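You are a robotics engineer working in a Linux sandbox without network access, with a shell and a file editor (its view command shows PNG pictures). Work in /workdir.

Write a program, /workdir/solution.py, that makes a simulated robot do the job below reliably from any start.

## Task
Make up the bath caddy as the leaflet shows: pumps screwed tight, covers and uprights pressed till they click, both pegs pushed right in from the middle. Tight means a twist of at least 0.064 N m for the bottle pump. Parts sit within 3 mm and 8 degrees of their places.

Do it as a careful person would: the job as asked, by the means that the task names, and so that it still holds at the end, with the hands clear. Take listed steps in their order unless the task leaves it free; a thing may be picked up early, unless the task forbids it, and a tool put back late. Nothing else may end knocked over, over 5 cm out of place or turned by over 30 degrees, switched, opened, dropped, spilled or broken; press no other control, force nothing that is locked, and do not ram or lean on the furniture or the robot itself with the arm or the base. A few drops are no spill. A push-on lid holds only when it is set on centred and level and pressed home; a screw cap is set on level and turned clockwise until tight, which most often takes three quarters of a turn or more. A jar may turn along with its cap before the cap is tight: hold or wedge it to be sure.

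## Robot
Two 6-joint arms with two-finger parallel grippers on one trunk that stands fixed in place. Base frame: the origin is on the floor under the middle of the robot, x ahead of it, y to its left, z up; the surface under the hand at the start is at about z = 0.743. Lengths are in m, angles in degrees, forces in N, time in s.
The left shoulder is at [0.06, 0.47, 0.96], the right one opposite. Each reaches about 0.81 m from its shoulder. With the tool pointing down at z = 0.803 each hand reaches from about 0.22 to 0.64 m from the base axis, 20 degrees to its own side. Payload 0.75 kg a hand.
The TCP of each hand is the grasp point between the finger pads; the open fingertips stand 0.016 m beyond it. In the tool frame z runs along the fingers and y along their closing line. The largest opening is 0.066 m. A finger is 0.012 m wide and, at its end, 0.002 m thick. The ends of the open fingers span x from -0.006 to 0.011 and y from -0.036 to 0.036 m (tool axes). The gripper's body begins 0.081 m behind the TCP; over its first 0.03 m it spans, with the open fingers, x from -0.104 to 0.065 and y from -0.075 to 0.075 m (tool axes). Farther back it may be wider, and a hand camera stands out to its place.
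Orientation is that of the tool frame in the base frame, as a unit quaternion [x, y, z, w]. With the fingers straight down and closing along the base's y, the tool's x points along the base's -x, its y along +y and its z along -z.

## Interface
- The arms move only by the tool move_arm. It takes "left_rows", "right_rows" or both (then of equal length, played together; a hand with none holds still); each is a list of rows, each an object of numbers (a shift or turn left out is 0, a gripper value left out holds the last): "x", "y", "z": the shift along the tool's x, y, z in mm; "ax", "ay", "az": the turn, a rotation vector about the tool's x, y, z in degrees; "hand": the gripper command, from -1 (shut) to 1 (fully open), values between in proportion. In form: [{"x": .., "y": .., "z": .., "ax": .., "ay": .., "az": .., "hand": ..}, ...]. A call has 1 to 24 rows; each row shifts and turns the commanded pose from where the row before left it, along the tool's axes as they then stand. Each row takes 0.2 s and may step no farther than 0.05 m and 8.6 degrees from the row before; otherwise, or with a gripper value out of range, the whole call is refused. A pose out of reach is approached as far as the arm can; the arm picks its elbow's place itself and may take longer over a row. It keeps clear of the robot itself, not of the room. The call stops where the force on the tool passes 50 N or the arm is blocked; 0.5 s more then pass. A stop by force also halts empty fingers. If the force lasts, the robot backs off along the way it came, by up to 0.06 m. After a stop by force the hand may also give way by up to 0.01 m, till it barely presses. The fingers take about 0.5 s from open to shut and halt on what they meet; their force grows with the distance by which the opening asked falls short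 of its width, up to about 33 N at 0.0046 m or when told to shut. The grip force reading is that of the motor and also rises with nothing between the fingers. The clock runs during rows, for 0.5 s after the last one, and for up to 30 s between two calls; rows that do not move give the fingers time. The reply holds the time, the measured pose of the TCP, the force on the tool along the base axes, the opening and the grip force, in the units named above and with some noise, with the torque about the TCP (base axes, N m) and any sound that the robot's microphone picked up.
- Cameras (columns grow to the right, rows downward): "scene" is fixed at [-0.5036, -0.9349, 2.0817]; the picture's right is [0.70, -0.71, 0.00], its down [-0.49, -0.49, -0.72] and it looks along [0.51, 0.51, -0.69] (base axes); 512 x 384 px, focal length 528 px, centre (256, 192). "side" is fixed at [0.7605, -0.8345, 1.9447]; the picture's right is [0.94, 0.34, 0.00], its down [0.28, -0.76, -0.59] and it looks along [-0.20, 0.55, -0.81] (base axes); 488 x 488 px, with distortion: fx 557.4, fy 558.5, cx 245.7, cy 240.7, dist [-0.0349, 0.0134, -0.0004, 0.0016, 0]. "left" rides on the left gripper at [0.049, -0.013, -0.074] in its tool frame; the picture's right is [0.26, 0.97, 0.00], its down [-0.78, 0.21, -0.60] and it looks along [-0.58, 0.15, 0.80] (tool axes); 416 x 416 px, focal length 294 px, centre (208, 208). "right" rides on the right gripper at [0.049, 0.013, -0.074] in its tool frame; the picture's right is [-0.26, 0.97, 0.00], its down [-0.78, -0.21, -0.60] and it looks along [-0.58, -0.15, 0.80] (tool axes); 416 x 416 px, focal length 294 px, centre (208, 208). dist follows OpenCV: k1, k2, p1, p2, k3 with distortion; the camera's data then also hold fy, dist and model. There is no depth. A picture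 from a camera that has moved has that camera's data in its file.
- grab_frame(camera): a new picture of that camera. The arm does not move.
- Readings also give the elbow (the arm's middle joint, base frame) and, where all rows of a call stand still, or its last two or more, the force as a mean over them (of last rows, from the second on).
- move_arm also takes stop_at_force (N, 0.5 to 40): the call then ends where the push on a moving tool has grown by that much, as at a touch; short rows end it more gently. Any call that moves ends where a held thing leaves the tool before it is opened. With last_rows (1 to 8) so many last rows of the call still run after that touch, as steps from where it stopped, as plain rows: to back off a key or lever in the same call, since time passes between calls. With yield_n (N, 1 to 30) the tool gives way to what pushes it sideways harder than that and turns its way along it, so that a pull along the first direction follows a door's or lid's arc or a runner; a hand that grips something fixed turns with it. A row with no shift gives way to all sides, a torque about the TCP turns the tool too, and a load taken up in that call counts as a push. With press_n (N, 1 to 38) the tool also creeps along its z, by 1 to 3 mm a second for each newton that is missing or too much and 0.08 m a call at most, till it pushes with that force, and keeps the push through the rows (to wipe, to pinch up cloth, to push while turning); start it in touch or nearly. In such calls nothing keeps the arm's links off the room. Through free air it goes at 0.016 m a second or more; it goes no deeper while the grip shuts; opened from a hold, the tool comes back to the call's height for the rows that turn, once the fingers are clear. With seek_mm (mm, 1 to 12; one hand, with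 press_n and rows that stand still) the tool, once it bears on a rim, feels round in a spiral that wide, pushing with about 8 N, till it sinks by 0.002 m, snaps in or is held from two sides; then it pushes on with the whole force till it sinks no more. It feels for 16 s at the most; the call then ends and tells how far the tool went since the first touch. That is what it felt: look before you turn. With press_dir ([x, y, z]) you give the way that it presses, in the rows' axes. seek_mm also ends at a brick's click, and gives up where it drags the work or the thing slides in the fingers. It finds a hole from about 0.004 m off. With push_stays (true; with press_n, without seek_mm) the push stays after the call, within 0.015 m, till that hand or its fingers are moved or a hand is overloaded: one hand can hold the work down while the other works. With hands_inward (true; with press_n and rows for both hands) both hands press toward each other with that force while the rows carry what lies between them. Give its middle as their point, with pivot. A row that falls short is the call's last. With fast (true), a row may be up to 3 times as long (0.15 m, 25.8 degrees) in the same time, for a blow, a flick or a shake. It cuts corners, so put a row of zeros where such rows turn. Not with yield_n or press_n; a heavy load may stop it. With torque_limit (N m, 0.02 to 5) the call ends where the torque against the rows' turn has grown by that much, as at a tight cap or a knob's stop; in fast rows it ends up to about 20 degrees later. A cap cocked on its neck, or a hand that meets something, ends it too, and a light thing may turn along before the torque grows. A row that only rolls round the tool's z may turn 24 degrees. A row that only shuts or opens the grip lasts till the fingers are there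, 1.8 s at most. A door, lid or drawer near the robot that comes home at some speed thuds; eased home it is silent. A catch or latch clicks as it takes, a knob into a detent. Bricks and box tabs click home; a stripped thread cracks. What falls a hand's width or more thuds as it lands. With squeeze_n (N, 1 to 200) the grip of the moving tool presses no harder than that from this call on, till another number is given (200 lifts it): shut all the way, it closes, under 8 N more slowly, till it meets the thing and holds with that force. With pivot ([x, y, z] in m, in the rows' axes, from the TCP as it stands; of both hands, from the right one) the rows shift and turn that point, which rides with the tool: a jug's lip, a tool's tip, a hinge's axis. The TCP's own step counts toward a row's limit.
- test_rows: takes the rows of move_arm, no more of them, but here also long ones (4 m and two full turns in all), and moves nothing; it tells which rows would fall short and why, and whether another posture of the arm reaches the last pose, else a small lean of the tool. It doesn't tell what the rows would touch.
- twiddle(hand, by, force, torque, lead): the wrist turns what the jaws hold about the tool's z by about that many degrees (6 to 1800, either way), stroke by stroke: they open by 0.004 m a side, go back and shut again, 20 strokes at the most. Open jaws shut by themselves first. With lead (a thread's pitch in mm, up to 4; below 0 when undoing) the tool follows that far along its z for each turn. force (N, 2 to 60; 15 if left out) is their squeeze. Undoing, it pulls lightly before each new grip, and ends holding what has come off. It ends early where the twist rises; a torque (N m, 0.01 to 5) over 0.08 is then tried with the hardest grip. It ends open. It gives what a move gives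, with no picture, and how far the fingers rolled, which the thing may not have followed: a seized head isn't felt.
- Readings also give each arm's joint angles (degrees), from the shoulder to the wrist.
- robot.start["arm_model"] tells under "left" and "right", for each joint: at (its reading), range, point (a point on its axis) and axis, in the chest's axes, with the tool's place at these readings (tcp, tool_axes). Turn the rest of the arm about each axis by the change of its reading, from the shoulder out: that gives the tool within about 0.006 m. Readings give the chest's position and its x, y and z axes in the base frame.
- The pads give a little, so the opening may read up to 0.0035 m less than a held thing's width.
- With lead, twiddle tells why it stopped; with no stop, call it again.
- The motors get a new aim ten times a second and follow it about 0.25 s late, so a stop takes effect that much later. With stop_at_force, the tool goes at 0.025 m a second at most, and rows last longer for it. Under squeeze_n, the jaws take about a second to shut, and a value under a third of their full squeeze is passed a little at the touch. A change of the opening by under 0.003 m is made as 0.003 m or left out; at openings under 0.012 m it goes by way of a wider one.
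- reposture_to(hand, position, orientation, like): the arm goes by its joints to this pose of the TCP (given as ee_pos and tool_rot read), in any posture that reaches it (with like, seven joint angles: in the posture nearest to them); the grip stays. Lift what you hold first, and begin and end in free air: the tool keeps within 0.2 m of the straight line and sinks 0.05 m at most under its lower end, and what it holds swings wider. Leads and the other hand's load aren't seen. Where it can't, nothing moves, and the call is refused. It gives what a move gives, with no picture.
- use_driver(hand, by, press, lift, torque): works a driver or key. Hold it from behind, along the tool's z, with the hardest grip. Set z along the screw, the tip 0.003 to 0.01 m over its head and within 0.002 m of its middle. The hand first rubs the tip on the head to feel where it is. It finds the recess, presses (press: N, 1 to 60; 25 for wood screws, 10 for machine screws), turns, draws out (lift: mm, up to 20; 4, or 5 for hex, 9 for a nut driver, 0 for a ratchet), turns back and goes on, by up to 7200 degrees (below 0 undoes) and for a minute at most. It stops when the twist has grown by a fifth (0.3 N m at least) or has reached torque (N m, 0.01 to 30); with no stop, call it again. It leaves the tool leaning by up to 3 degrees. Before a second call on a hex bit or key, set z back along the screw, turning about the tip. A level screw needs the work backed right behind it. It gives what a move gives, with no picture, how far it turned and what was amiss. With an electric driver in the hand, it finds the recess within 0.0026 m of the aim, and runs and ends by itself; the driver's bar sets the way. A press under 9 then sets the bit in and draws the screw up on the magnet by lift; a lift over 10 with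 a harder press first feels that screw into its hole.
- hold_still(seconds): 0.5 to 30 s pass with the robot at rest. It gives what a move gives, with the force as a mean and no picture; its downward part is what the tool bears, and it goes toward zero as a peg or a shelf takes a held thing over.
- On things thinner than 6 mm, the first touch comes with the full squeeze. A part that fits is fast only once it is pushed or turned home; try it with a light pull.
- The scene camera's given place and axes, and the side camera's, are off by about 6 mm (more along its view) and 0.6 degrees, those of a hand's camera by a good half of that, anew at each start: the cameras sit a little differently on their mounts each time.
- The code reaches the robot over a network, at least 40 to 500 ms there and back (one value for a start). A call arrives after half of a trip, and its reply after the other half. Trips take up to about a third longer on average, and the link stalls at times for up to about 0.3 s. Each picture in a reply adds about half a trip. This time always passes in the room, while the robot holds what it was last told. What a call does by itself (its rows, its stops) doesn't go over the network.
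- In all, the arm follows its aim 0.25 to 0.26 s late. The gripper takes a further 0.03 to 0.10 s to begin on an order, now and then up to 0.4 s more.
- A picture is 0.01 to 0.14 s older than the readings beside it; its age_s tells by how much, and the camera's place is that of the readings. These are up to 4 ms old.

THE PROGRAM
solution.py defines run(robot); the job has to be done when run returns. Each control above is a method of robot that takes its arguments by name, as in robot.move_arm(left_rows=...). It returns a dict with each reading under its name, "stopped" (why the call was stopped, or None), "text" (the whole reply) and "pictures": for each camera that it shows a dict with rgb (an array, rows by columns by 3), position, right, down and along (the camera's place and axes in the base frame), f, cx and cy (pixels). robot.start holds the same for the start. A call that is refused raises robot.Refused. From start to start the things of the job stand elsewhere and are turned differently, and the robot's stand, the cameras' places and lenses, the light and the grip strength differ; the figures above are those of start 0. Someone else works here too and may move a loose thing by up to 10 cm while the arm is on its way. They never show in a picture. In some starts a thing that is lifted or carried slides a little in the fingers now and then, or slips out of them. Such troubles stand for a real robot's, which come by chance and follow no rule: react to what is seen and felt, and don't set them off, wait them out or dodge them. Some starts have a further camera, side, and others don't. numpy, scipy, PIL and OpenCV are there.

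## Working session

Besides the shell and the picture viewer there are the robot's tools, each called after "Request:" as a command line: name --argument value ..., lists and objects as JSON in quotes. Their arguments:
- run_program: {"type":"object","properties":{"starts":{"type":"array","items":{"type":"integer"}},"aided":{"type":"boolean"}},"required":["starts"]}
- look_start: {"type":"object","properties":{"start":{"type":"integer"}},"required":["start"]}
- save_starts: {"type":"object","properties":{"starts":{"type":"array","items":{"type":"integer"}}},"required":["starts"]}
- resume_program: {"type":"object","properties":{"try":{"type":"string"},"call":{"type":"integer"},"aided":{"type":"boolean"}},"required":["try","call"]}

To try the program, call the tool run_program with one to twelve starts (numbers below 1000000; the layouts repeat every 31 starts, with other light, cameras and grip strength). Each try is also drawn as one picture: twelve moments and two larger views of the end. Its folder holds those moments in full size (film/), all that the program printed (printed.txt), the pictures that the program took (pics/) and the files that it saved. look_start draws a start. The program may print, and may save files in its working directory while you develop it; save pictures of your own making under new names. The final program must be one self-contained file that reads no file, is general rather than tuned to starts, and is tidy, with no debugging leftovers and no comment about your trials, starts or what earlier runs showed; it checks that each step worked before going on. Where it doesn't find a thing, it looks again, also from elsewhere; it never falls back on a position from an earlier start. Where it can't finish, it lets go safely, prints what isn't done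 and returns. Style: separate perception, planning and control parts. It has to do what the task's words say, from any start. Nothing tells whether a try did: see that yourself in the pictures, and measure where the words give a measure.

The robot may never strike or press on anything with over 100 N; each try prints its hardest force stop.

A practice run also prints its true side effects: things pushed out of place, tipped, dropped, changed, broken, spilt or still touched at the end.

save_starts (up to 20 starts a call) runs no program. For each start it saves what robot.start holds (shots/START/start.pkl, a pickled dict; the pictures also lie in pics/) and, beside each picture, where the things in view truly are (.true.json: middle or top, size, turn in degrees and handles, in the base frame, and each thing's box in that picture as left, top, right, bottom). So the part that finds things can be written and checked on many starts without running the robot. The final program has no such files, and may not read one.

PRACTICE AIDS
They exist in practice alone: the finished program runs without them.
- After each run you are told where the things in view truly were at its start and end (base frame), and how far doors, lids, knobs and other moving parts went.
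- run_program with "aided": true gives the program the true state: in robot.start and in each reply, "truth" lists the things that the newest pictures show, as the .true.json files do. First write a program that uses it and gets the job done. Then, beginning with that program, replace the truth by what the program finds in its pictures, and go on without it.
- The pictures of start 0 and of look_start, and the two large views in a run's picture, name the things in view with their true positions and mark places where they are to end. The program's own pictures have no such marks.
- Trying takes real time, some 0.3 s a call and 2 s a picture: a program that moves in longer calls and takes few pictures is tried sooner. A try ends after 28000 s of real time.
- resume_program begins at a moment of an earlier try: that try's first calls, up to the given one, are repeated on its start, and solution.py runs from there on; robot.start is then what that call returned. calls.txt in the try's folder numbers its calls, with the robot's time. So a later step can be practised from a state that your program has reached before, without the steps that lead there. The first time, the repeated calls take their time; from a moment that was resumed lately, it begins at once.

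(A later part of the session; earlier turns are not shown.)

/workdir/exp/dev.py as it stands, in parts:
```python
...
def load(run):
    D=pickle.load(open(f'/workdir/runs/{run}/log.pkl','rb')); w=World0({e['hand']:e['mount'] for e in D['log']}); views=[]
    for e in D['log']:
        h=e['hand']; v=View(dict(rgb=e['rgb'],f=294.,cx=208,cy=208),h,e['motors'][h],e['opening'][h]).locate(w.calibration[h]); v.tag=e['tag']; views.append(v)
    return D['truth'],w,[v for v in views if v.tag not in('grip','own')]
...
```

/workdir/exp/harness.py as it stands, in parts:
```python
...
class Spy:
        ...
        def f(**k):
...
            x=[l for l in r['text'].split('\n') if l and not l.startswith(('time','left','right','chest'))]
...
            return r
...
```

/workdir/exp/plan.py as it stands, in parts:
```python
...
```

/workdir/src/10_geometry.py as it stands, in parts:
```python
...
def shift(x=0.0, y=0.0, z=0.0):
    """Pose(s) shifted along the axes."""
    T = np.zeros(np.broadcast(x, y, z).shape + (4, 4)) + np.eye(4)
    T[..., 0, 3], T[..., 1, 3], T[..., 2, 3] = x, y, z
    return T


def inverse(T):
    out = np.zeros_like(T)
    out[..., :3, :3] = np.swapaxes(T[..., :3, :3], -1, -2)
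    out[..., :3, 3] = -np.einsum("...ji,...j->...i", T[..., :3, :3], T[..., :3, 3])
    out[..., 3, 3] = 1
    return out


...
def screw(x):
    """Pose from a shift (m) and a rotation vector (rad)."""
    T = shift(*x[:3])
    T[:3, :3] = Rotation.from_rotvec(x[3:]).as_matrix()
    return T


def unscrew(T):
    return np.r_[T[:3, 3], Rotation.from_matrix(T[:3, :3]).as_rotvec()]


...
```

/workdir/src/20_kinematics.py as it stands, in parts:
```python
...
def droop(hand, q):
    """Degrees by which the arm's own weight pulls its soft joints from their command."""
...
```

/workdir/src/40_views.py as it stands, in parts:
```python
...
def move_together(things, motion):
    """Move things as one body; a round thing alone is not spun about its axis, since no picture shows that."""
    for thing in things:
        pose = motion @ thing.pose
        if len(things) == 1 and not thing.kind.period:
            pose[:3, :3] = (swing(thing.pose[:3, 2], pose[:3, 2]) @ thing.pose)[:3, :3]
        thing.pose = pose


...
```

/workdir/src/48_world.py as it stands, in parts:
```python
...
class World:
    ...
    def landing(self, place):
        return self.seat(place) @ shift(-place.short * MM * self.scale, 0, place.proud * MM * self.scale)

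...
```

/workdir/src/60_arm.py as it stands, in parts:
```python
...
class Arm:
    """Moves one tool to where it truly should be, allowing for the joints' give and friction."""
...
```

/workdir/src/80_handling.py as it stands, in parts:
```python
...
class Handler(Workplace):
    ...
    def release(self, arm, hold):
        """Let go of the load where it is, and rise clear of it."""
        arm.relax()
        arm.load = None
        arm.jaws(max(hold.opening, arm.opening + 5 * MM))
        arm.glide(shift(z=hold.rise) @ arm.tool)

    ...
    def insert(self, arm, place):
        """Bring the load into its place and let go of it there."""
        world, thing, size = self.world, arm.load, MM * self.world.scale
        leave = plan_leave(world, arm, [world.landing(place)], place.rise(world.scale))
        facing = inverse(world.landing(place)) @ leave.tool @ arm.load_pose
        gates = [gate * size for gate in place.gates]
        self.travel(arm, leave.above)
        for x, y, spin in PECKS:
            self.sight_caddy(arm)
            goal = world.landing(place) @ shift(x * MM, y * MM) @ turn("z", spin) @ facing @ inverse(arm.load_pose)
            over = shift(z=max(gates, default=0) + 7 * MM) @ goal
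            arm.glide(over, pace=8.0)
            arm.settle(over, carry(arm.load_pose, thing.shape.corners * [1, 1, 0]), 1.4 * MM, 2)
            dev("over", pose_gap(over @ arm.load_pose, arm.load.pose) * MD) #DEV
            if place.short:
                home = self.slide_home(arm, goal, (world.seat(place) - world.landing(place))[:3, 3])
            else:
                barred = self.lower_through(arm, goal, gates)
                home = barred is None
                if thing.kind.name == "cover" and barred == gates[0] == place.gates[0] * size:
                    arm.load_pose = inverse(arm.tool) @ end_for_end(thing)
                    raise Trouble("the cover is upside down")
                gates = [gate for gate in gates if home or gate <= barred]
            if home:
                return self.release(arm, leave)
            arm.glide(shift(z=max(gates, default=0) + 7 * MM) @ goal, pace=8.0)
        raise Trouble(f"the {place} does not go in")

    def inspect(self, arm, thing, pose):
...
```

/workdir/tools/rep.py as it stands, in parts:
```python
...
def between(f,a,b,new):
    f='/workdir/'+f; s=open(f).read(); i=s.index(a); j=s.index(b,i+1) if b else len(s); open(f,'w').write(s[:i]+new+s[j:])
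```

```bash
            dev("stroke", stroke, turned, snug, tight, pose_gap(grip, arm.tool)[:3] / MM, arm.opening / MM) #DEV
            arm.jaws(hold.opening)
            if tight or turned > 1100 or abs(width - hold.width) >= 3 * MM:
                break
            grip = shift(z=max(-THREAD_LEAD * MM * stroke / 360, lowest - grip[2, 3])) @ grip
            arm.roll(-stroke, 22)
        arm.glide(shift(z=hold.rise) @ arm.tool)
        pump.pose = shift(z=(lowest if tight else grip[2, 3]) - hold.tool[2, 3]) @ pump.pose
        return self.inspect(arm, pump, world.seat(pump.place)) and tight

    def squeeze_home(self, peg):
        """Squeeze a peg right into its upright; returns whether its head then touches the tenon."""
        world = self.world
        hold = plan_squeeze(world, peg)
        on_peg = inverse(peg.pose) @ hold.tool
        arm = self.approach(hold)
        self.sight_caddy(arm)
        goal = peg.pose @ on_peg
        arm.glide(shift(z=0.02) @ goal, goal, pace=8.0)
        arm.settle(goal, PAD, MM)
        arm.jaws(0)
        gap = arm.opening - 33.4 * MM * world.scale
        dev("squeezed", pose_gap(goal, arm.tool) * MD, gap / MM) #DEV
        arm.jaws(hold.opening)
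        arm.glide(shift(z=hold.rise) @ arm.tool)
        peg.pose = world.seat(peg.place) @ shift(-max(gap, 0.0))
        return self.inspect(arm, peg, world.seat(peg.place)) and abs(gap + MM) < 2 * MM
E
cat > src/90_task.py <<'E'
# ======================================================================================================
# The task
# ======================================================================================================

class Job(Handler):
    """Follows the leaflet step by step, and recovers when a step goes wrong."""

    def __init__(self, robot, world):
        super().__init__(robot, world)
        self.setbacks = (Trouble, robot.Refused)
        self.finished = set()

    def persist(self, tries, action, *arguments):
        """Try an action until it says that it is done; returns whether it came to that."""
        for _ in range(tries):
            try:
                self.tidy_up()
                if action(*arguments):
                    return True
            except self.setbacks as setback:
                print(f"Trying again: {setback}.")
                dev("TROUBLE", setback) #DEV
        return False

    def tidy_up(self):
        """Get the hands empty and clear, and the scene known."""
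        world = self.world
        for arm in self.arms.values():
            thing = arm.load
            if thing and arm.shut:
                arm.load = None
                world.lose(thing)
            self.back_out(arm)
            if arm.load:
                rests = [rest for rest in thing.kind.rests if not rest.hidden]
                self.put_down(arm, free_poses(world, thing, rests, 200))
        self.clear_doubts()

    def get_bearings(self):
        self.survey()
        base = self.world.base
        base.pose = max(alike(base.kind, base.pose), key=lambda pose: pose[0, 0] - pose[1, 0])
        return True

    def carry_out(self, move, place=None):
        """Pick a thing up and put it in its place, or else down on the table; returns the arm if it was placed."""
        thing, take = move.thing, move.take
        dev("MOVE", thing.kind.name, take.hand, take.grasp, "final" if move.final else "via", "cost", take.cost, move.cost, "at", thing.middle / MM, "tilt", angle_between(take.tool[:3, 2], -UP), "q", take.posture.round()) #DEV
        self.world.failures[thing.kind, take.hand, take.grasp] += 1
        arm, square = self.pick(thing, take)
        placing = place and move.final
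        if placing and not square:
            raise Trouble(f"the {thing.kind.name} is askew in the fingers")
        if placing:
            self.insert(arm, place)
        else:
            self.put_down(arm, [move.destination])
        self.world.failures[thing.kind, take.hand, take.grasp] -= 1
        return arm if placing else None

    def clear_away(self, things, reserved):
        """Move one of the things to a free spot."""
        move = next(filter(None, (plan_clearing(self.world, thing, reserved) for thing in things)), None)
        if move:
            self.carry_out(move)
        return bool(move)

    def station_base(self):
        """One move toward having the base where the hands can do everything at it; True once it is there."""
        world, base = self.world, self.world.base
        stations, takes = stations_for_base(world), takes_of(world, base)
        for pose, blockers in stations:
            if np.array_equal(pose, base.pose):
                return True
            leaves = holds(world, base.kind, pose, TABLE_RISE)
            if best_pair(takes, leaves)[0] < 5:
                if not blockers:
                    cost, take, _ = best_pair(takes, leaves)
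                    self.carry_out(Move(base, take, pose, cost, False))
                    return False
                if self.clear_away(blockers, [Thing(base.kind, pose)]):
                    return False
        raise Trouble("there is no room for the base within reach")

    def plan_filling(self, place):
        """The best move that brings some loose part toward a place, or None."""
        world = self.world
        spares = [thing for thing in world.loose if thing.kind.name == place.part]
        for skewed in (False, True):
            choices = [(thing, takes_of(world, thing, skewed)) for thing in spares]
            for thing, takes in sorted(choices, key=lambda choice: least_cost(choice[1]) - 9 * (choice[0] is self.under_way)):
                move = takes and plan_move(world, thing, takes, world.landing(place), place.rise(world.scale))
                if move:
                    return move
        return None

    def make_way(self, place):
        """Clear away something that keeps the fingers from a place or from the parts for it."""
        world = self.world
        for thing in [thing for thing in world.loose if thing.kind.name == place.part]:
            for pose, rise in ((thing.pose, pick_rise(thing)), (world.landing(place), place.rise(world.scale))):
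                if self.clear_away(*in_the_way(world, thing, pose, rise)):
                    return True
        return False

    def fill(self, place):
        """One move toward having the right part in a place; True once it is there."""
        world = self.world
        if world.occupant(place):
            return True
        move = self.plan_filling(place)
        if not move:
            if not self.make_way(place):
                self.search()
            return False
        thing = self.under_way = move.thing
        clicks = self.arms[move.take.hand].clicks
        arm = self.carry_out(move, place)
        if not arm:
            return False
        thing.rest = Rest(firm=False)
        expected = world.landing(place)
        if place.short:
            expected = expected @ shift((inverse(expected) @ thing.pose)[0, 3])
        if not self.inspect(arm, thing, expected):
            raise Trouble(f"the {place} does not sit right")
        thing.place = place
        if not place.fastening or (place.fastening == "press" and arm.clicks > clicks):
            self.finished.add(place)
        return True

    def complete(self, place):
        """Fill a place and fasten its part; True once both are done."""
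        if self.fill(place) and place not in self.finished:
            fasten = {"screw": self.screw_tight, "press": self.press_home, "squeeze": self.squeeze_home}[place.fastening]
            if not fasten(self.world.occupant(place)):
                raise Trouble(f"the {place} is not fast yet")
            self.finished.add(place)
        return place in self.finished

    under_way = None

    def make_up_caddy(self):
        if self.world.mat is None: #DEV
         if not self.persist(3, self.get_bearings):
            return
        checkpoint(self, "survey") #DEV
        if len(self.world.caddy) == 1:
            self.persist(12, self.station_base)
        for step in LEAFLET:
            for place in step * 2:
                if place not in self.finished:
                    checkpoint(self, place) #DEV
                    self.persist(TRIES, self.complete, place)
            if not self.finished.issuperset(step):
                return

    def withdraw(self):
        for arm in self.arms.values():
            self.park(arm)
        return True


def run(robot):
    job = Job(robot, World(robot.start))
    job.make_up_caddy()
    job.persist(4, job.withdraw)
    undone = [str(place) for step in LEAFLET for place in step if place not in job.finished]
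    print("Not done: " + ", ".join(undone) + "." if undone else "The caddy is made up.")
E
cat > exp/harness.py <<'E'
import time,os,traceback
np.set_printoptions(precision=1,suppress=True,linewidth=250)
MD=np.r_[[1000]*3,[57.3]*3]; TRIES=5
class H: calls=0; t=0; log=None; world=None; shots=[]; troubles=0; t0=time.time()
class Quit(Exception): pass
def fmt(a):
    if isinstance(a,(float,np.floating)): return '%.2f'%a if abs(a)<10 else '%.1f'%a
    if isinstance(a,(tuple,list,np.ndarray)): return '['+' '.join(('%.1f'%x).replace('.0','') for x in np.ravel(a))+']'
    return str(a)
def dev(*a):
    if H.log is None: H.log=open('log.txt','w')
    print(f'{H.calls} {H.t:.0f}s',*map(fmt,a),file=H.log,flush=True)
    if H.shots and H.world and H.shots[-1]['call']==H.calls: H.shots[-1]['after']=things_to(H.world.things)
    if a[0]=='TROUBLE':
        H.troubles+=1
        if H.troubles>CFG.get('troubles',25): raise Quit()
class Spy:
    def __init__(s,r): s.r=r; s.start=r.start; s.Refused=r.Refused
    def __getattr__(s,n):
        def f(**k):
            H.calls+=1; r=getattr(s.r,n)(**k); H.t=r.get('time',H.t)
            x=[l for l in r['text'].split('\n') if l and not l.startswith(('time','left','right','chest'))]
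            if n!='grab_frame' and (x or r['stopped']): dev('   >>',n,str(r['stopped'])[:60],' | '.join(x)[:160])
            return r
        return f
_look=Arm.look
def look_(s):
    v=_look(s); H.shots.append(dict(call=H.calls,hand=s.hand,motors=s.motors,opening=s.opening,before=things_to(H.world.things),load=H.world.things.index(s.load) if s.load else None)); v.call=H.calls; return v
Arm.look=look_
def checkpoint(job,tag):
    dev('=====',tag,'cpu %.0f real %.0f'%(time.process_time(),time.time()-H.t0))
    world_to(job.world,f'cp{H.calls}.pkl',finished=[PLACES.index(p) for p in job.finished],bias={h:a.bias for h,a in job.arms.items()},calls=H.calls)
    if tag=='survey': world_to(job.world,'world.pkl',views=[[v.call for v in g] for g in getattr(job,'views',())]); dev(' '.join(f'{t.kind.name[:3]}{t.score*100:.0f}' for t in job.world.things),'k',job.world.scale,'lack',str([k for k in KINDS if job.world.lacking(KINDS[k])]))
    if str(tag) in CFG.get('stop',()): raise Quit()
def run(robot):
    robot=Spy(robot); cp=CFG.get('resume')
    H.world=w=world_from(cp) if cp else World(robot.start)
    if cp: H.calls=w.extra['calls']
    job=Job(robot,w)
    if cp:
        job.finished={PLACES[i] for i in w.extra['finished']}
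        for h in HANDS: job.arms[h].bias=w.extra['bias'][h]
    try:
        job.make_up_caddy(); checkpoint(job,'end'); job.persist(4,job.withdraw)
    except Quit: pass
    except Exception: print(traceback.format_exc()[-700:]); dev(traceback.format_exc())
    finally: pickle.dump(H.shots,open('shots.pkl','wb'))
    print('done',len(job.finished),'of 20; troubles',H.troubles,'cpu %.0f'%time.process_time())
def print(*a,**k):
    import builtins
    if not str(a[0]).startswith('Trying'): builtins.print(*a,**k)
E
cat > tools/dev.sh <<'E'
#!/bin/bash
# usage: dev.sh 'dict(resume=..., stop=[...], troubles=..)'
cd /workdir; echo "CFG=${1:-dict()}" > tmp/cfg.py; tools/mk.sh src/*.py exp/state.py tmp/cfg.py exp/harness.py
E
chmod +x tools/dev.sh
cat > exp/plan.py <<'E'
exec(open('/workdir/exp/dev.py').read())
for f in sorted(glob.glob('/workdir/src/[5-9]*.py')): exec(compile(open(f).read(),f,'exec'))
run_=sys.argv[1]; w=world_from(f'/workdir/runs/{run_}/world.pkl'); out=run_+':'; t0=time.time(); TRIES=4
w.base.pose=max(alike(w.base.kind,w.base.pose),key=lambda p:p[0,0]-p[1,0])
def tilt(h): return '%.0f'%angle_between(h.tool[:3,2],-UP)
def say(s):
    global out; out+=s
def dev(*a):
    if a[0]=='TROUBLE': say(' !'+str(a[1]))
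def checkpoint(j,t): say(' '+str(t).split()[-1][:3])
class A: pass
class Dry(Job):
    def __init__(s): s.world=w; s.setbacks=(Trouble,); s.finished=set(); s.arms={h:A() for h in HANDS}; A.clicks=0; s.under_way=None
    def tidy_up(s): pass
    def search(s): say(' STUCK'); raise StopIteration
    def carry_out(s,m,place=None):
        say((':' if place else ' ['+m.thing.kind.name+']')+f"{m.take.hand[0].upper()}{tilt(m.take)}"+(f"({m.take.cost:.0f}/{m.cost:.0f})" if m.cost>6 else ''))
        m.thing.pose=m.destination; m.thing.rest=min(m.thing.kind.rests,key=lambda r:abs(r.attitude[2,2]-m.destination[2,2])); return A if place and m.final else None
    def inspect(s,*a): return True
    def screw_tight(s,t): h,x=plan_stroke(w,t); say(f'/{x:.0f}' if x<320 else ''); t.pose=w.seat(t.place); return True
    def press_home(s,t): h=plan_press(w,t); say(f'/{tilt(h)}' if h.tool[2,2]>-.99 else ''); return True
    def squeeze_home(s,t): t.pose=w.seat(t.place); h=plan_squeeze(w,t); say(f'/{tilt(h)}' if h.tool[2,2]>-.99 else ''); return True
    def complete(s,p):
        try: return Job.complete(s,p)
        except StopIteration:
            for t in w.loose:
                if t.kind.name==p.part: say(fmt3(t.middle)); t.place=p; t.pose=w.seat(p); break
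            s.finished.add(p); return True
fmt3=lambda p:'(%.2f,%.2f,%.2f)'%tuple(p)
import builtins
def print(*a):
    if not str(a[0]).startswith('Trying'): builtins.print(*a)
Dry().make_up_caddy()
print(out,'t%.0f'%(time.time()-t0))
E
python3 exp/det.py 011_start0 & python3 exp/det.py 011_start9; wait
(for i in 0 2 4 6 8 10; do python3 exp/plan.py 011_start$i; done > tmp/a.txt 2>&1 & for i in 1 3 5 7 9; do python3 exp/plan.py 011_start$i; done > tmp/b.txt 2>&1; wait); cat tmp/a.txt tmp/b.txt | cut -c1-700 | head -30
```

```text
011_start0 k 1.031 t 17 off [5.4  2.39 0.09] med 0.5 !wooden bath token 1mm 27deg [] 1 0
011_start9 k 1.062 t 20 off [-0.94  1.02 -1.74] med 0.5 [] 1 0
011_start0: sur [base]R15 tok:R13 soa:R0 soa:R30 bot:L15 bot:L30 bot:L0 bot:L30 pum:L0 pum:L45 pum:L19 pum:L29(6/12):L31 cov:L0 cov:L30 cov:L15 cov:L45 upr:R15(2/10):R30 upr:R30(2/10):R45 han:R0 peg:R15 peg:R0 t14
011_start2: sur [handle]R0 [base]R15 tok:R45 soa:R15 soa:R0 bot:L15:R30 bot:R45 bot:L30 bot:L30:R30 pum:L30 pum:L53(2/10):R34 pum:L33 pum:L12(3/9):L46 cov:L15 cov:L45:R15 cov:L45 cov:L0(0/6):L45 upr:R15/10 upr:R30(4/12):R45 han:R0 peg:R0/10 peg:R0 t17
011_start4: sur [peg]R0 [base]R30 tok:R0 soa:R45 soa:R0 bot:L15:R15 bot:R0 bot:L15:R0 bot:L15:R0 pum:R75(5/8) pum:L60(2/8):R31 pum:L45 pum:L30(5/11):R31 cov:R30 cov:L45:R0 cov:L15 cov:L0:R30 upr:R60/10 upr:R16(10/13) han:R15 peg:R0/10 peg:R31(5/7) t20
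011_start6: sur !there is no room for the base within reach !there is no room for the base within reach !there is no room for the base within reach !there is no room for the base within reach !there is no room for the base within reach !there is no room for the base within reach !there is no room for the base within reach !there is no room for the base within reach !there is no room for the base within reach !there is no room for the base within reach !there is no room for the base within reach !there is no room for the base within reach tok:R30 soa STUCK(0.72,-0.12,0.77) soa:R45 bot:R45(3/6) bot:L0:R30 bot:L60(5/9) bot:L15:R15 pum:L1:L46 !the hand does not get there !the hand does not get t
011_start8: sur [black soap]R0 [base]L15 tok:R15 soa:R0 soa:R36(8/9) bot:L0 bot:L61(8/13) bot:L15 bot:L45:L15 pum:L21 pum:L30 pum:L30 pum:L29(0/9):L46 cov:L0 cov:L45 cov:L0 cov:L30:L15 upr:R15(2/11):R15 upr STUCK(0.66,-0.19,0.74) han:R0 peg:R0(0/6):R30 peg:R0 t21
011_start10: sur [base]L30 tok:R28 soa:R15 soa:R29(7/9) bot:L0 bot:L0 bot:L15 bot:L0 pum:L35 pum:L0 pum:L3(1/6):L46 pum:L27 cov:L0:L45 cov:L0 cov:L0:L45 cov:L45 upr:R15 upr:R45 han:R15 peg:R0/10 peg:R30 t17
011_start1: sur [base]L15 tok:R1 soa:R15 soa:R15 bot:L15 bot:L30 bot:L45 bot:L15 pum:L22 pum:L30 pum:L15 !the hand does not get there !the hand does not get there !the hand does not get there !the hand does not get there pum:L34(4/6) pum !the hand does not get there !the hand does not get there !the hand does not get there !the hand does not get there t10
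011_start3: sur [base]R15 tok:R1 soa:R15 soa:R0 bot:L45(4/7) bot:L0:R15 bot:L30 bot:L30:R30 pum:L45 pum:L15(1/9):R34/110 pum:L15(3/8):L46 pum:L16(6/18):L1:R31 cov:L45 cov:L0:R15 cov:L45 cov:L45 upr:R15/10 upr:R15(7/11) han:R15 peg:R0/10 peg:R30 t18
011_start5: sur [base]R0 tok:R2 soa:R0 soa:R0 bot:L15 bot:L60(4/9) bot:L15 bot:L30(1/7):R30 pum:L15 pum:R60 pum:L15(4/12):L16 pum:L29(6/25):R30(7/10) cov:L30 cov:L30 cov:L47 cov:L45:R30 upr:R45 upr:R30 han:R0 peg:R0 peg:R30 t16
011_start7: sur [base]L15 tok:R14 soa:R15 soa:R15 bot:L0 bot:L30 bot:L30 bot:L45:L15 pum:L1 pum:L5:L46 pum:L8:L46 pum:L30 cov:L0 cov:L45 cov:L45 cov:L45 upr:R48(7/8) upr STUCK(0.61,-0.13,0.75) han:R15 peg:R30 peg:R0 t15
011_start9: sur [base]L15 tok:R1 soa:R0 soa:R0 bot:L0 bot:L30 bot:L15 bot:L30 pum:L31 pum:L30 pum:L15 !the hand does not get there !the hand does not get there !the hand does not get there !the hand does not get there pum:L29(5/16):L31 !the hand does not get there !the hand does not get there !the hand does not get there pum !the hand does not get there !the hand does not get there !the hand does not get there !the hand does not get there pum !the hand does not get there !the hand does not get there !the hand does not get there !the hand does not get there t9
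```

```bash
cd /workdir && tools/dev.sh 'dict(troubles=8)'
```

```text
(no output)
```

Request:
run_program --starts '[0]'

```text
start 0: the program ran to its end; ended at 439 s after 215 calls; force stops 0; side effects: caddy green is still touched; picture: runs/020_start0/film.png
truly, at the start (base frame, m): caddy base middle [0.416, -0.022, 0.758], turned -1.0 degrees; blue refill bottle middle [0.529, 0.121, 0.789], turned 22.0 degrees; pink refill bottle middle [0.634, 0.449, 0.789], turned 38.0 degrees; green refill bottle middle [0.523, 0.343, 0.789], turned -38.0 degrees; yellow refill bottle middle [0.566, 0.236, 0.789], turned 127.0 degrees; orange wrapped soap middle [0.685, -0.436, 0.774], turned 140.0 degrees; black wrapped soap middle [0.407, -0.526, 0.774], turned 5.0 degrees; wooden bath token middle [0.594, -0.382, 0.783], turned -86.0 degrees; caddy handle middle [0.356, -0.286, 0.75], turned -84.0 degrees; locking peg middle [0.525, -0.429, 0.752], turned 65.0 degrees; locking peg middle [0.5, -0.319, 0.752], turned 123.0 degrees; bottle pump middle [0.524, 0.458, 0.757], turned -26.0 degrees; clear pump cover middle [0.393, 0.147, 0.77], turned -110.0 degrees; bottle pump middle [0.416, 0.298, 0.757], turned -171.0 degrees; clear pump cover middle [0.311, 0.194, 0.763], turned 74.0 degrees; bottle pump middle [0.454, 0.224, 0.8], turned -86.0 degrees
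truly, at the end (base frame, m): caddy base middle [0.396, -0.04, 0.758], turned 114.0 degrees; blue refill bottle middle [0.406, 0.034, 0.795], turned 24.0 degrees; pink refill bottle middle [0.458, -0.082, 0.795], turned -67.0 degrees; green refill bottle middle [0.329, 0.001, 0.841], turned -67.0 degrees; yellow refill bottle middle [0.566, 0.236, 0.789], turned 127.0 degrees; orange wrapped soap middle [0.432, -0.023, 0.781], turned 114.0 degrees; black wrapped soap middle [0.36, -0.056, 0.781], turned -66.0 degrees; wooden bath token middle [0.396, -0.039, 0.786], turned 114.0 degrees; caddy handle middle [0.356, -0.286, 0.75], turned -84.0 degrees; locking peg middle [0.525, -0.429, 0.752], turned 65.0 degrees; locking peg middle [0.5, -0.319, 0.752], turned 123.0 degrees; bottle pump middle [0.534, 0.453, 0.757], turned -23.0 degrees; clear pump cover middle [0.393, 0.147, 0.77], turned -110.0 degrees; bottle pump middle [0.416, 0.298, 0.757], turned -171.0 degrees; clear pump cover middle [0.311, 0.194, 0.763], turned 74.0 degrees; bottle pump middle [0.454, 0.224, 0.8], turned -86.0 degrees
solution.py:653: RuntimeWarning: overflow encountered in cast
  flat = pixels.reshape(len(pixels), -1, 2).astype(np.float32)
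  s = (x.conj() * x).real
 found if edges.count > 3]
                               ^^^^^
  File "solution.py", line 773, in <genexpr>
    found = (Edges(view, thing, others, reach) for view in views for thing in things)
             ~~~~~^^^^^^^^^^^^^^^^^^^^^^^^^^^^
  File "solution.py", line 732, in __init__
    seen = view.room_at(points) > min(reach, 3)
           ~~~~~~~~~~~~^^^^^^^^
  File "solution.py", line 685, in room_at
    return sample(self.room, self.project(points), cv2.INTER_NEAREST)
  File "solution.py", line 653, in sample
    flat = pixels.reshape(len(pixels), -1, 2).astype(np.float32)
           ~~~~~~~~~~~~~~^^^^^^^^^^^^^^^^^^^^
ValueError: cannot reshape array of size 0 into shape (0,newaxis,2)

done 5 of 20; troubles 0 cpu 32
```

```bash
cd /workdir && cut -c1-170 runs/020_start0/log.txt | head -110
```

```text
104 189s ===== survey cpu 22 real 137
104 189s bas94 lea0 pum91 tok96 han85 yel78 gre74 pin84 blu72 bla73 ora88 upr86 upr85 tok72 peg83 peg80 cov94 cov94 cov77 cov94 pum87 pum82 pum85 pum85 k 1.03 lack []
104 189s MOVE base right 3 via cost 0.15 0.30 at [421.2 -20.2 756.3] tilt 15.0 q [55 53 62 -15 57 64]
106 214s sight base 0.93 [0.3 0.1]
107 217s down [0.1 -0.3 0.3 0.1 -0.3 0.1] op 66.1 66.0
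108 218s shut [-0 -0.3 0 0.1 -0.2 0.1] op 47.6 47.8
110 221s load 0.85 [0.2 0 -0.4 -0.1 -0.2 0.1] op 47.6
112 226s load 0.84 [0.1 -0 -0.1 -0.1 -0 0.1] op 47.6
113 229s put [-2.9 1.2 0.5 -0.2 0.3 0.1]
116 234s ===== token cpu 28 real 171
116 234s MOVE token right 0 final cost 0.12 0.17 at [602.1 -379 780.4] tilt 0.75 q [10 51 59 -0 72 -84]
118 239s sight token 0.86 [0.4 0.6]
119 242s down [0.3 1.6 3.2 0.2 -0.4 0.3] op 31.9 32.3
122 247s shut [1.1 0.5 3.3 0.1 -0.5 -0.1] op 7.00 8.25
124 249s load 0.89 [0.4 0 -0.7 -0.3 -0.5 -0.1] op 7.00
126 255s caddy 0.92 [0.1 0.9 0.3 0 0 0]
126 255s load 0.90 [0 0.1 -0 0.1 -0.1 -0.1] op 7.00
127 257s over [0.2 1 1.6 0.2 -0 -0.1]
128 259s gate 22.7 [0.3 0.2 14.7 0.2 -0.1 -0.1]
129 261s bottom [0.4 0 -0.6 0.3 -0.3 -0.1]
133 266s caddy 0.94 [-0.2 0.1 -0.1 -0 0 0.1]
133 266s inspect 0.78 [1.1 0.2] [-0 0.5 -0.9]
133 266s ===== front black soap cpu 28 real 194
133 266s MOVE black soap right 52 final cost 0.49 0.94 at [415.4 -524.6 772.5] tilt 0.00 q [-9 21 118 -0 41 75]
135 271s sight black soap 0.78 [0.4 0.2]
136 274s down [0.7 -1.8 -0.4 -0.2 0.1 -0.1] op 66.1 66.0
138 278s shut [0.8 1.4 0.4 0.3 -0.2 0.2] op 51.2 51.4
140 280s load 0.84 [1.5 -0 -1 -0.1 -1.8 -0.3] op 51.2
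143 290s caddy 0.86 [0.5 -0.6 0.7 -0 0 0.1]
143 290s load 0.81 [-0.6 0 0.6 0.1 0.8 0.1] op 51.2
146 295s over [-0.2 -0.8 -1.3 -0.1 0.2 -0]
147 298s gate 22.7 [0.6 -0.1 16.9 0.3 -0.1 -0.2]
148 300s bottom [0.5 -0.4 -2.5 0.1 -0.2 -0]
152 305s caddy 0.75 [0 0.2 -0.3 -0 0 -0]
152 305s inspect 0.70 [2.6 0.6] [0.8 -0 -2.5]
152 305s ===== back orange soap cpu 29 real 224
152 305s MOVE orange soap right 56 final cost 0.82 1.55 at [693.9 -432.9 772.5] tilt 30.0 q [-5 58 53 30 55 112]
155 316s sight orange soap 0.88 [0.2 0.5]
156 319s down [-0.2 0.3 1.6 -0 -0.1 0.2] op 66.1 66.0
157 321s shut [-1.3 0.3 -1.5 -0 -0 0.2] op 51.2 51.4
159 323s load 0.84 [-0.2 0 0.5 0.1 0.3 -0.1] op 51.2
162 335s caddy 0.88 [0.1 0 0.5 0 -0.1 -0.1]
162 335s load 0.81 [0 0 0.1 0.1 0.2 -0.1] op 51.2
163 337s over [1.1 0.3 0.9 -0.2 -0.1 -0.1]
164 339s gate 22.7 [-0.3 -0.5 13.6 0.1 -0.1 -0.1]
165 341s bottom [0.1 1.4 -2.2 0.2 -0 -0]
169 346s caddy 0.90 [-0.5 0.1 -0.4 0 0.1 -0]
169 346s inspect 0.88 [2 0.3] [-0.5 0.9 -1.8]
169 346s ===== back left blue bottle cpu 29 real 253
169 346s MOVE blue bottle left 3 final cost 0.16 0.29 at [534.4 123.9 787.1] tilt 15.0 q [-33 50 62 -10 56 41]
173 358s sight blue bottle 0.84 [0.8 0.8]
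174 361s down [-0.7 0.9 0.2 -0.2 -0.1 0.3] op 58.0 58.3
175 363s shut [-1.6 0.7 -0.8 -0.3 -0 -0.1] op 42.6 43.3
177 365s load 0.88 [-0.2 0.2 -0.7 -0.1 0.1 -0.5] op 42.6
179 370s caddy 0.77 [0.3 -0.1 -0.1 0.1 -0 0.1]
179 370s load 0.86 [0.3 -0.2 -0.1 0.4 0 0.5] op 42.6
180 372s over [0.6 0.2 -0.2 -0.1 0 0.1]
181 374s gate 22.7 [-0 0.4 13.8 -0 0 0.2]
182 376s bottom [0.5 -0.4 -0.5 -0.2 -0.1 0.3]
186 381s caddy 0.87 [-0.1 0.1 -0.1 0 -0 0]
186 381s inspect 0.84 [0.9 0.6] [0.7 0.2 -0.5]
186 381s ===== back right pink bottle cpu 30 real 277
187 383s MOVE pink bottle left 5 final cost 0.36 1.11 at [637 452.8 787.1] tilt 30.0 q [-9 44 78 34 42 -70]
189 388s sight pink bottle 0.80 [0.7 0.7]
190 391s down [-1 3.9 0.6 0.2 0.1 0.3] op 65.5 66.0
192 395s shut [1.5 -1 0.9 -0.4 -0.2 -0.2] op 42.6 43.3
194 397s load 0.88 [-0.6 0.1 0.7 -0.3 0.1 -0.1] op 42.6
196 402s caddy 0.82 [0.5 -0.8 -0.3 -0.1 -0 -0.3]
196 402s load 0.82 [-0.1 0.1 -0 -0.3 -0.1 0] op 42.6
199 408s over [-0.9 2.1 -5.7 0.4 0.2 0.1]
200 411s gate 22.7 [-0.6 1.1 12.9 0 0.1 -0]
201 413s bottom [1.6 -0.7 0 -0.3 -0.4 -0.1]
205 418s caddy 0.74 [-0.3 -1.1 -0.2 -0 0 0.5]
205 418s inspect 0.86 [1.1 2.4] [-0.1 -0.6 1.4]
205 418s ===== front left green bottle cpu 31 real 308
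205 418s MOVE green bottle left 0 final cost 0.07 0.13 at [526.9 346.1 787.1] tilt 0.00 q [-15 38 84 0 58 24]
207 423s sight green bottle 0.72 [0.2 0.2]
208 426s down [0.5 1.6 -0.6 -0.1 -0.3 -0.2] op 66.1 66.0
211 432s shut [-4 0.7 -2.6 0.2 0.6 0] op 42.6 43.3
213 434s load 0.86 [0.2 0.1 -0.2 0.1 0.2 0.2] op 42.6
215 438s Traceback (most recent call last):
  File "solution.py", line 2516, in run
    job.make_up_caddy(); checkpoint(job,'end'); job.persist(4,job.withdraw)
    ~~~~~~~~~~~~~~~~~^^
  File "solution.py", line 2436, in make_up_caddy
    self.persist(TRIES, self.complete, place)
    ~~~~~~~~~~~~^^^^^^^^^^^^^^^^^^^^^^^^^^^^^
  File "solution.py", line 2300, in persist
    if action(*arguments):
       ~~~~~~^^^^^^^^^^^^
  File "solution.py", line 2416, in complete
    if self.fill(place) and place not in self.finished:
       ~~~~~~~~~^^^^^^^
  File "solution.py", line 2400, in fill
    arm = self.carry_out(move, place)
  File "solution.py", line 2337, in carry_out
    self.insert(arm, place)
    ~~~~~~~~~~~^^^^^^^^^^^^
  File "solution.py", line 2177, in insert
    self.sight_caddy(arm)
    ~~~~~~~~~~~~~~~~^^^^^
  File "solution.py", line 2094, in sight_caddy
    support = world.refit_caddy([view])
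  File "solution.py", line 1326, in refit_caddy
    support = track(caddy, views, self.others(*caddy), leeway(3, 1, 0.2, 1.5), leeway(8, spin=3), 0.5)
  File "solution.py", line 837, in track
    support = fit_things(things, views, others, spread, (9, 5, 3, 2), frame)
  File "solution.py", line 817, in fit_things
    found = find_edges(views, things, [*things, *others], reach)
  File "solution.py", line 774, in find_edges
```

```bash
cd /workdir && tools/ed <<'E'
between('src/10_geometry.py','def inverse','def carry','''def inverse(T):
    return np.linalg.inv(T)


''')
rep('src/40_views.py','        pose = motion @ thing.pose\n','        pose = screw(unscrew(motion @ thing.pose))\n')
rep('src/80_handling.py','''            if home:
                return self.release(arm, leave)
''','''            if home:
                self.release(arm, leave)
                thing.pose = shift(z=max(0.0, (world.landing(place) - thing.pose)[2, 3])) @ thing.pose
                return
''')
rep('exp/harness.py','def checkpoint','''_cmd=Arm.command; H.ctl=[]
def cmd_(s,aims,pace,**k):
    e=dict(h=s.hand,a0=s.aim.copy(),m0=s.motors,aims=np.array(aims),bias=s.bias.copy(),pace=pace,who=[f.name for f in traceback.extract_stack(limit=5)][:-1],load=s.load.kind.name if s.load else '',call=H.calls)
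    _cmd(s,aims,pace,**k); H.ctl.append(dict(e,m=s.motors))
Arm.command=cmd_
def checkpoint''',"pickle.dump(H.shots,open('shots.pkl','wb'))","pickle.dump(H.shots,open('shots.pkl','wb')); pickle.dump(H.ctl,open('ctl.pkl','wb'))")
E
tools/dev.sh 'dict(troubles=8,resume="/workdir/runs/020_start0/cp205.pkl")'
```

```text
(no output)
```

Request:
resume_program --try "020_start0" --call 205

```text
start 0: the program ran to its end; ended at 770 s after 169 calls; force stops 0; side effects: caddy pump3 is still touched; picture: runs/021_start0/film.png
truly, at the start (base frame, m): caddy base middle [0.416, -0.022, 0.758], turned -1.0 degrees; blue refill bottle middle [0.529, 0.121, 0.789], turned 22.0 degrees; pink refill bottle middle [0.634, 0.449, 0.789], turned 38.0 degrees; green refill bottle middle [0.523, 0.343, 0.789], turned -38.0 degrees; yellow refill bottle middle [0.566, 0.236, 0.789], turned 127.0 degrees; orange wrapped soap middle [0.685, -0.436, 0.774], turned 140.0 degrees; black wrapped soap middle [0.407, -0.526, 0.774], turned 5.0 degrees; wooden bath token middle [0.594, -0.382, 0.783], turned -86.0 degrees; caddy handle middle [0.356, -0.286, 0.75], turned -84.0 degrees; locking peg middle [0.525, -0.429, 0.752], turned 65.0 degrees; locking peg middle [0.5, -0.319, 0.752], turned 123.0 degrees; bottle pump middle [0.524, 0.458, 0.757], turned -26.0 degrees; clear pump cover middle [0.393, 0.147, 0.77], turned -110.0 degrees; bottle pump middle [0.416, 0.298, 0.757], turned -171.0 degrees; clear pump cover middle [0.311, 0.194, 0.763], turned 74.0 degrees; bottle pump middle [0.454, 0.224, 0.8], turned -86.0 degrees
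truly, at the end (base frame, m): caddy base middle [0.396, -0.04, 0.758], turned 114.0 degrees; blue refill bottle middle [0.406, 0.034, 0.795], turned 23.0 degrees; pink refill bottle middle [0.458, -0.082, 0.795], turned -67.0 degrees; green refill bottle middle [0.334, 0.003, 0.795], turned -66.0 degrees; yellow refill bottle middle [0.386, -0.115, 0.795], turned 23.0 degrees; orange wrapped soap middle [0.432, -0.024, 0.781], turned 114.0 degrees; black wrapped soap middle [0.36, -0.056, 0.781], turned -66.0 degrees; wooden bath token middle [0.396, -0.039, 0.786], turned 114.0 degrees; caddy handle middle [0.356, -0.286, 0.75], turned -84.0 degrees; locking peg middle [0.525, -0.429, 0.752], turned 65.0 degrees; locking peg middle [0.5, -0.319, 0.752], turned 123.0 degrees; bottle pump middle [0.406, 0.034, 0.816], turned 126.0 degrees; clear pump cover middle [0.393, 0.147, 0.77], turned -110.0 degrees; bottle pump middle [0.415, 0.298, 0.757], turned -169.0 degrees; clear pump cover middle [0.311, 0.194, 0.763], turned 74.0 degrees; bottle pump middle [0.451, 0.224, 0.879], turned -86.0 degrees
done 8 of 20; troubles 9 cpu 16
```

```bash
cd /workdir && cut -c1-190 runs/021_start0/log.txt | sed -n '27,140p'
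```

```text
243 487s caddy 0.63 [-0.5 -0 0.3 0.1 -0 0.1]
243 487s inspect 0.88 [1.8 1] [2.5 0.1 -0.3]
243 487s ===== back left pump cpu 4 real 307
244 489s MOVE pump left 12 via cost 0.12 4.81 at [526.6 460.4 755.3] tilt 1.08 q [-4 39 92 1 50 -73]
247 497s sight pump 0.48 [8.2 2.4]
247 497s TROUBLE things have moved at the pump
247 497s MOVE pump left 13 via cost 0.08 4.81 at [534.1 457.1 755.2] tilt 0.94 q [-5 39 90 1 50 104]
250 506s sight pump 0.91 [2.8 3]
251 509s down [-1.3 1.9 -1.3 -0.1 0.5 0.4] op 50.4 50.8
253 513s shut [-1.3 -0.3 -1.8 0.2 0.2 -0.4] op 25.5 26.8
255 515s load 0.90 [0.5 0.4 0.1 -0 0.6 -0.1] op 25.5
258 523s load 0.90 [-0.1 0.1 0.2 0 0.1 -0.1] op 25.5
259 526s put [-1.4 0.2 -1.3 -0.2 0.4 0]
262 531s MOVE pump left 6 final cost 0.70 1.59 at [471.1 497.9 755.9] tilt 46.0 q [26 45 95 -45 70 141]
265 539s sight pump 0.90 [5.5 0.9]
266 542s down [1.9 -0.3 1.4 0.1 -0.1 0.1] op 50.4 50.8
268 546s shut [-1.6 -1.3 0.2 -0.2 0.2 -0.4] op 26.0 26.8
270 549s load 0.88 [-1.5 0.3 1.4 -0.4 -0.3 -0.4] op 26.0
273 557s caddy 0.69 [-0.8 0.1 0.5 -0.1 -0.2 0.1]
273 557s load 0.88 [-0.2 0 0.4 0.2 -0.3 0.2] op 26.0
275 561s over [-1.1 -0.4 0.5 -0.3 -0 0]
276 563s gate 69.1 [-1 0.1 60.4 -0 -0 -0.1]
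277 567s gate 8.25 [0.4 -1.4 5.4 -0.6 -0.3 0.4]
279 569s caddy 0.83 [-0.2 -0.4 -0.3 -0.2 0 -0.1]
279 569s load 0.83 [-0 -0 -0.4 -0.2 1.1 -0.2] op 26.0
280 571s over [0.1 0.8 -0.5 -0.2 -0 -0.1]
281 574s gate 8.25 [1.3 -1.1 6.1 -0.8 -0.3 0.4]
283 576s caddy 0.80 [-0.1 0.2 0.1 -0 -0 0]
283 576s load 0.82 [0.2 -0.1 -0.1 -0.5 -0.9 -0.5] op 26.0
286 582s over [-0.2 -0.8 0.7 0.1 -0.1 -0.1]
287 584s gate 8.25 [0.8 -2.8 6.2 -0.8 -0.2 0.3]
289 586s caddy 0.78 [0 -0.1 0 0 -0 -0]
289 586s load 0.83 [0.1 -0.1 0.2 0.2 -0.9 0.2] op 26.0
290 588s over [0.7 0.6 -1.1 -0.1 0.1 0.1]
291 591s gate 8.25 [1.6 0.5 1.8 -0.2 -0 0.3]
292 593s bottom [0.7 -1.3 -0.8 -0.3 -0.1 0.1]
296 598s caddy 0.67 [0.3 0.3 -0 0.1 0 0]
296 598s inspect 0.84 [1.6 0.2] [0.2 -1.6 -0.4]
298 601s caddy 0.71 [0.6 -0.3 -0.2 0 -0 0]
303 610s grip [1.2 -0.9 1.8 -0.3 -0.4 0.3] 24.9
305 623s stroke 319.9 319.9 False False [2.1 0.2 -1.2] 24.9
309 632s grip [0.5 0.9 -0.1 0.5 -0.2 -0] 25.5
311 648s    >> move_arm stopped in row 16 (left hand): the torque grew by the amount stopped in row 16 (left hand): the torque grew by the amount asked; the commanded pose is now the measure
312 648s stroke 300.7 620.6 True False [1.1 0.5 0.5] 25.2
318 660s grip [-0.6 0.1 -0.8 0 0 0.1] 24.9
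319 662s    >> move_arm stopped in row 3 (left hand): the torque grew by the amount  stopped in row 3 (left hand): the torque grew by the amount asked; the commanded pose is now the measured
320 663s stroke 3.61 624.2 True True [0.5 1.3 0.1] 25.2
323 666s caddy 0.67 [-0.1 -0.2 -0.1 -0 0.3 0]
323 666s inspect 0.82 [0.9 0.1] [-0.1 -0.8 0.2]
323 666s ===== back right pump cpu 10 real 454
323 666s MOVE pump left 4 final cost 0.54 1.57 at [458.9 226.6 798.7] tilt 30.3 q [-41 48 66 21 89 40]
326 674s sight pump 0.93 [0.4 0.2]
327 678s down [-0.8 -1.4 1.2 -0.3 -0.1 -0.2] op 51.0 50.8
330 683s shut [-0.2 0.1 -1.9 -0 0.2 -0.2] op 37.0 26.8
331 686s    >> move_arm stopped in row 5 (left hand): the held thing left the tool;  stopped in row 5 (left hand): the held thing left the tool; the commanded pose is now the measured one
332 686s TROUBLE the pump has slipped out of the fingers
346 713s MOVE pump left 5 final cost 0.49 1.61 at [458.7 226.3 799] tilt 29.9 q [-40 46 68 21 88 -139]
349 723s sight pump 0.82 [1.2 0.8]
350 726s down [0.5 0.1 1.4 -0.1 -0.2 0.2] op 51.8 50.8
351 728s shut [-0.1 0.4 -0.1 0.1 -0 0.2] op 37.0 26.8
352 730s    >> move_arm stopped in row 5 (left hand): the held thing left the tool;  stopped in row 5 (left hand): the held thing left the tool; the commanded pose is now the measured one
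353 731s TROUBLE the pump has slipped out of the fingers
367 752s MOVE pump left 7 final cost 0.95 1.65 at [458.5 226.4 799.1] tilt 45.1 q [-14 30 109 -66 47 121]
369 756s sight pump 0.78 [0.2 0.7]
370 759s down [-1.7 -0.8 -0.2 0.1 0.4 -0.1] op 51.2 50.8
372 767s shut [-4.3 -3.1 0.8 -0.2 0.1 -1.4] op 28.8 26.8
374 770s load 0.87 [-0.1 -4.2 1.5 -0.7 1.3 1.3] op 25.8
374 770s TROUBLE the pump is askew in the fingers
374 770s TROUBLE the hand does not get there
374 770s TROUBLE the hand does not get there
374 770s ===== front left pump cpu 15 real 508
374 770s TROUBLE the hand does not get there
374 770s TROUBLE the hand does not get there
374 770s TROUBLE the hand does not get there
```

```bash
cd /workdir && export OMP_NUM_THREADS=1 && cat > tmp/x.py <<'E'
exec(open('/workdir/exp/dev.py').read())
C=pickle.load(open('/workdir/runs/021_start0/ctl.pkl','rb'))
for e in [e for e in C if e['h']=='left'][2:48]:
    a=e['aims'][-1]; prev=e['aims'][-2] if len(e['aims'])>1 else e['a0']
    r=e['m']-droop('left',e['m'])-a
    f=lambda v:' '.join('%5.2f'%x for x in v)
    print(e['call'],(e['who'][-1] if e['who'][-1]!='follow' else e['who'][-2])[:6].ljust(6),'moved',f(np.clip(e['m']-e['m0'],-9,9)[:5]),'| res',f(r[:5]))
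print(e['bias'])
E
python3 tmp/x.py
```

```text
210 settle moved -0.05 -0.01  0.45 -0.00 -0.13 | res  0.44  0.07 -0.10 -0.21 -0.20
211 settle moved -0.05  0.03 -0.50  0.11  0.52 | res  0.44  0.09  0.38 -0.12  0.27
213 glide  moved -0.00 -4.22 -2.43  0.05  6.71 | res  0.05  1.04  0.35  0.13 -0.15
215 travel moved -9.00  9.00 -9.00 -0.28  8.27 | res -0.14 -0.87  0.73  0.09  0.02
217 glide  moved  0.24  2.30 -1.59  0.47  0.13 | res -0.39 -0.50  0.10  0.08  0.32
218 settle moved  0.10 -0.06  0.68 -0.41 -0.30 | res -0.32  0.66 -0.22  0.16  0.17
219 settle moved -0.01  0.02 -0.02  0.11 -0.32 | res -0.04  0.08  0.74 -0.22 -0.49
220 glide  moved  0.02  0.89  0.83  0.02 -1.80 | res -0.02 -0.80 -0.22  0.00  0.04
221 glide  moved -0.01  1.15  0.93 -0.02 -2.16 | res -0.07 -0.99 -0.06 -0.11 -0.00
222 relax  moved  0.02  0.07 -0.11 -0.01  0.19 | res  0.01  0.12 -0.03  0.05  0.20
224 glide  moved  0.03 -2.72 -3.07 -0.01  6.39 | res  0.03  1.12  0.04  0.05  0.48
226 travel moved  9.00 -4.43  9.00  9.00 -9.00 | res -0.16 -0.66 -0.50 -0.20 -0.06
228 glide  moved  0.02  5.29  0.81  2.18 -3.70 | res  0.24 -0.47 -0.42  0.01  0.21
229 settle moved -0.07 -0.01 -0.22 -0.57 -0.03 | res  0.48  0.13  0.27 -0.07  0.04
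231 glide  moved  0.00 -4.10 -1.90 -2.27  5.28 | res  0.08  1.27  0.07 -0.03 -0.04
233 travel moved -9.00  9.00 -9.00 -9.00 -9.00 | res  0.10 -0.66  0.12  0.34  0.11
235 glide  moved  0.00  0.90  0.09 -0.06 -1.42 | res  0.30 -0.89  0.59  0.29 -0.20
236 settle moved -0.01  0.33 -0.17 -0.21  0.54 | res  0.42 -0.65  0.48  0.11 -0.06
237 glide  moved -0.03  0.85  1.28 -0.44 -2.60 | res  0.10 -1.03  0.11 -0.20 -0.35
238 glide  moved -0.04  1.76 -0.49  0.31 -1.11 | res  0.10 -0.69 -0.00 -0.16  0.46
239 relax  moved -0.01  0.00  0.11  0.01 -0.32 | res  0.07  0.02  0.06 -0.04 -0.33
241 glide  moved  0.03 -2.53 -1.79  0.69  5.02 | res  0.12  1.22  0.45  0.03 -0.10
243 glide  moved  0.01 -0.52 -0.07 -0.07  0.80 | res  0.09  0.86  1.01 -0.30 -0.67
244 travel moved  9.00 -9.00  9.00  5.30  7.73 | res -0.15 -0.26 -0.37 -0.10  0.17
247 travel moved -0.80  0.32 -1.32  0.05  0.06 | res  0.41 -0.24 -0.04 -0.04  0.18
250 glide  moved -0.14  6.21  0.95  0.24 -6.44 | res  0.34 -0.24 -0.34 -0.23  0.53
251 settle moved -0.30  0.00  0.10  0.35 -0.51 | res  0.35  1.01 -0.45 -0.02  0.11
253 glide  moved -0.01 -5.31 -1.29 -0.23  6.98 | res  0.09  1.26 -0.05  0.06  0.37
255 travel moved  9.00 -8.32  9.00 -2.18 -7.06 | res -0.16  1.06 -0.69  0.11  0.10
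258 glide  moved  0.00  6.54  0.88  0.05 -6.74 | res  0.18 -0.21 -0.41 -0.06  0.77
259 relax  moved  0.00  0.02 -0.02 -0.19  0.18 | res  0.09  0.41 -0.17 -0.12  0.29
261 glide  moved -0.02 -6.32 -1.10 -0.12  7.44 | res  0.11  1.13 -0.00 -0.18  0.13
262 travel moved  9.00  9.00 -7.58 -9.00  9.00 | res -0.19 -0.12 -0.54  0.29  0.43
265 glide  moved -0.01  5.65  0.74 -1.16 -5.58 | res -0.06 -0.30  0.05  0.18  0.27
266 settle moved  0.04  0.03  0.27  0.28 -0.01 | res -0.30 -0.30 -0.62 -0.00  0.11
268 glide  moved -0.05 -6.68  0.69  1.47  4.61 | res  0.06  1.22 -0.85 -0.07  0.28
270 travel moved -9.00 -9.00 -1.95 -8.26 -9.00 | res  0.33 -0.49  0.43 -0.54 -0.16
273 glide  moved -0.01  0.82  1.02 -2.53 -0.65 | res -0.23 -0.46 -0.35  0.08  0.39
274 settle moved  0.02  0.01  0.03 -0.38 -0.33 | res -0.29 -0.50  0.67 -0.80  0.09
275 glide  moved  0.00  1.62  0.76 -2.53 -1.26 | res -0.02 -0.49 -0.32  0.08  0.21
276 glide  moved -0.01  6.19  2.33 -9.00 -4.30 | res -0.04 -1.14 -0.12 -0.62 -0.01
277 glide  moved  0.00 -1.04 -0.49  4.49  1.21 | res -0.25  0.95  0.63 -0.34  0.05
279 glide  moved  0.01 -0.03 -0.46  1.61 -0.13 | res  0.54  0.45  0.73 -1.19  0.37
280 glide  moved -0.10  1.10  0.47 -3.88 -1.14 | res  0.18 -1.15  0.02 -1.02  0.19
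281 glide  moved -0.13 -1.13 -0.38  4.28  0.98 | res  0.34  0.83  0.89 -0.89 -0.06
283 glide  moved  0.24 -0.02  0.71 -2.87 -0.42 | res -0.27  0.43  0.04 -0.29  0.35
[-0.09 -0.26 -0.16  0.27 -0.13 -0.44]
```

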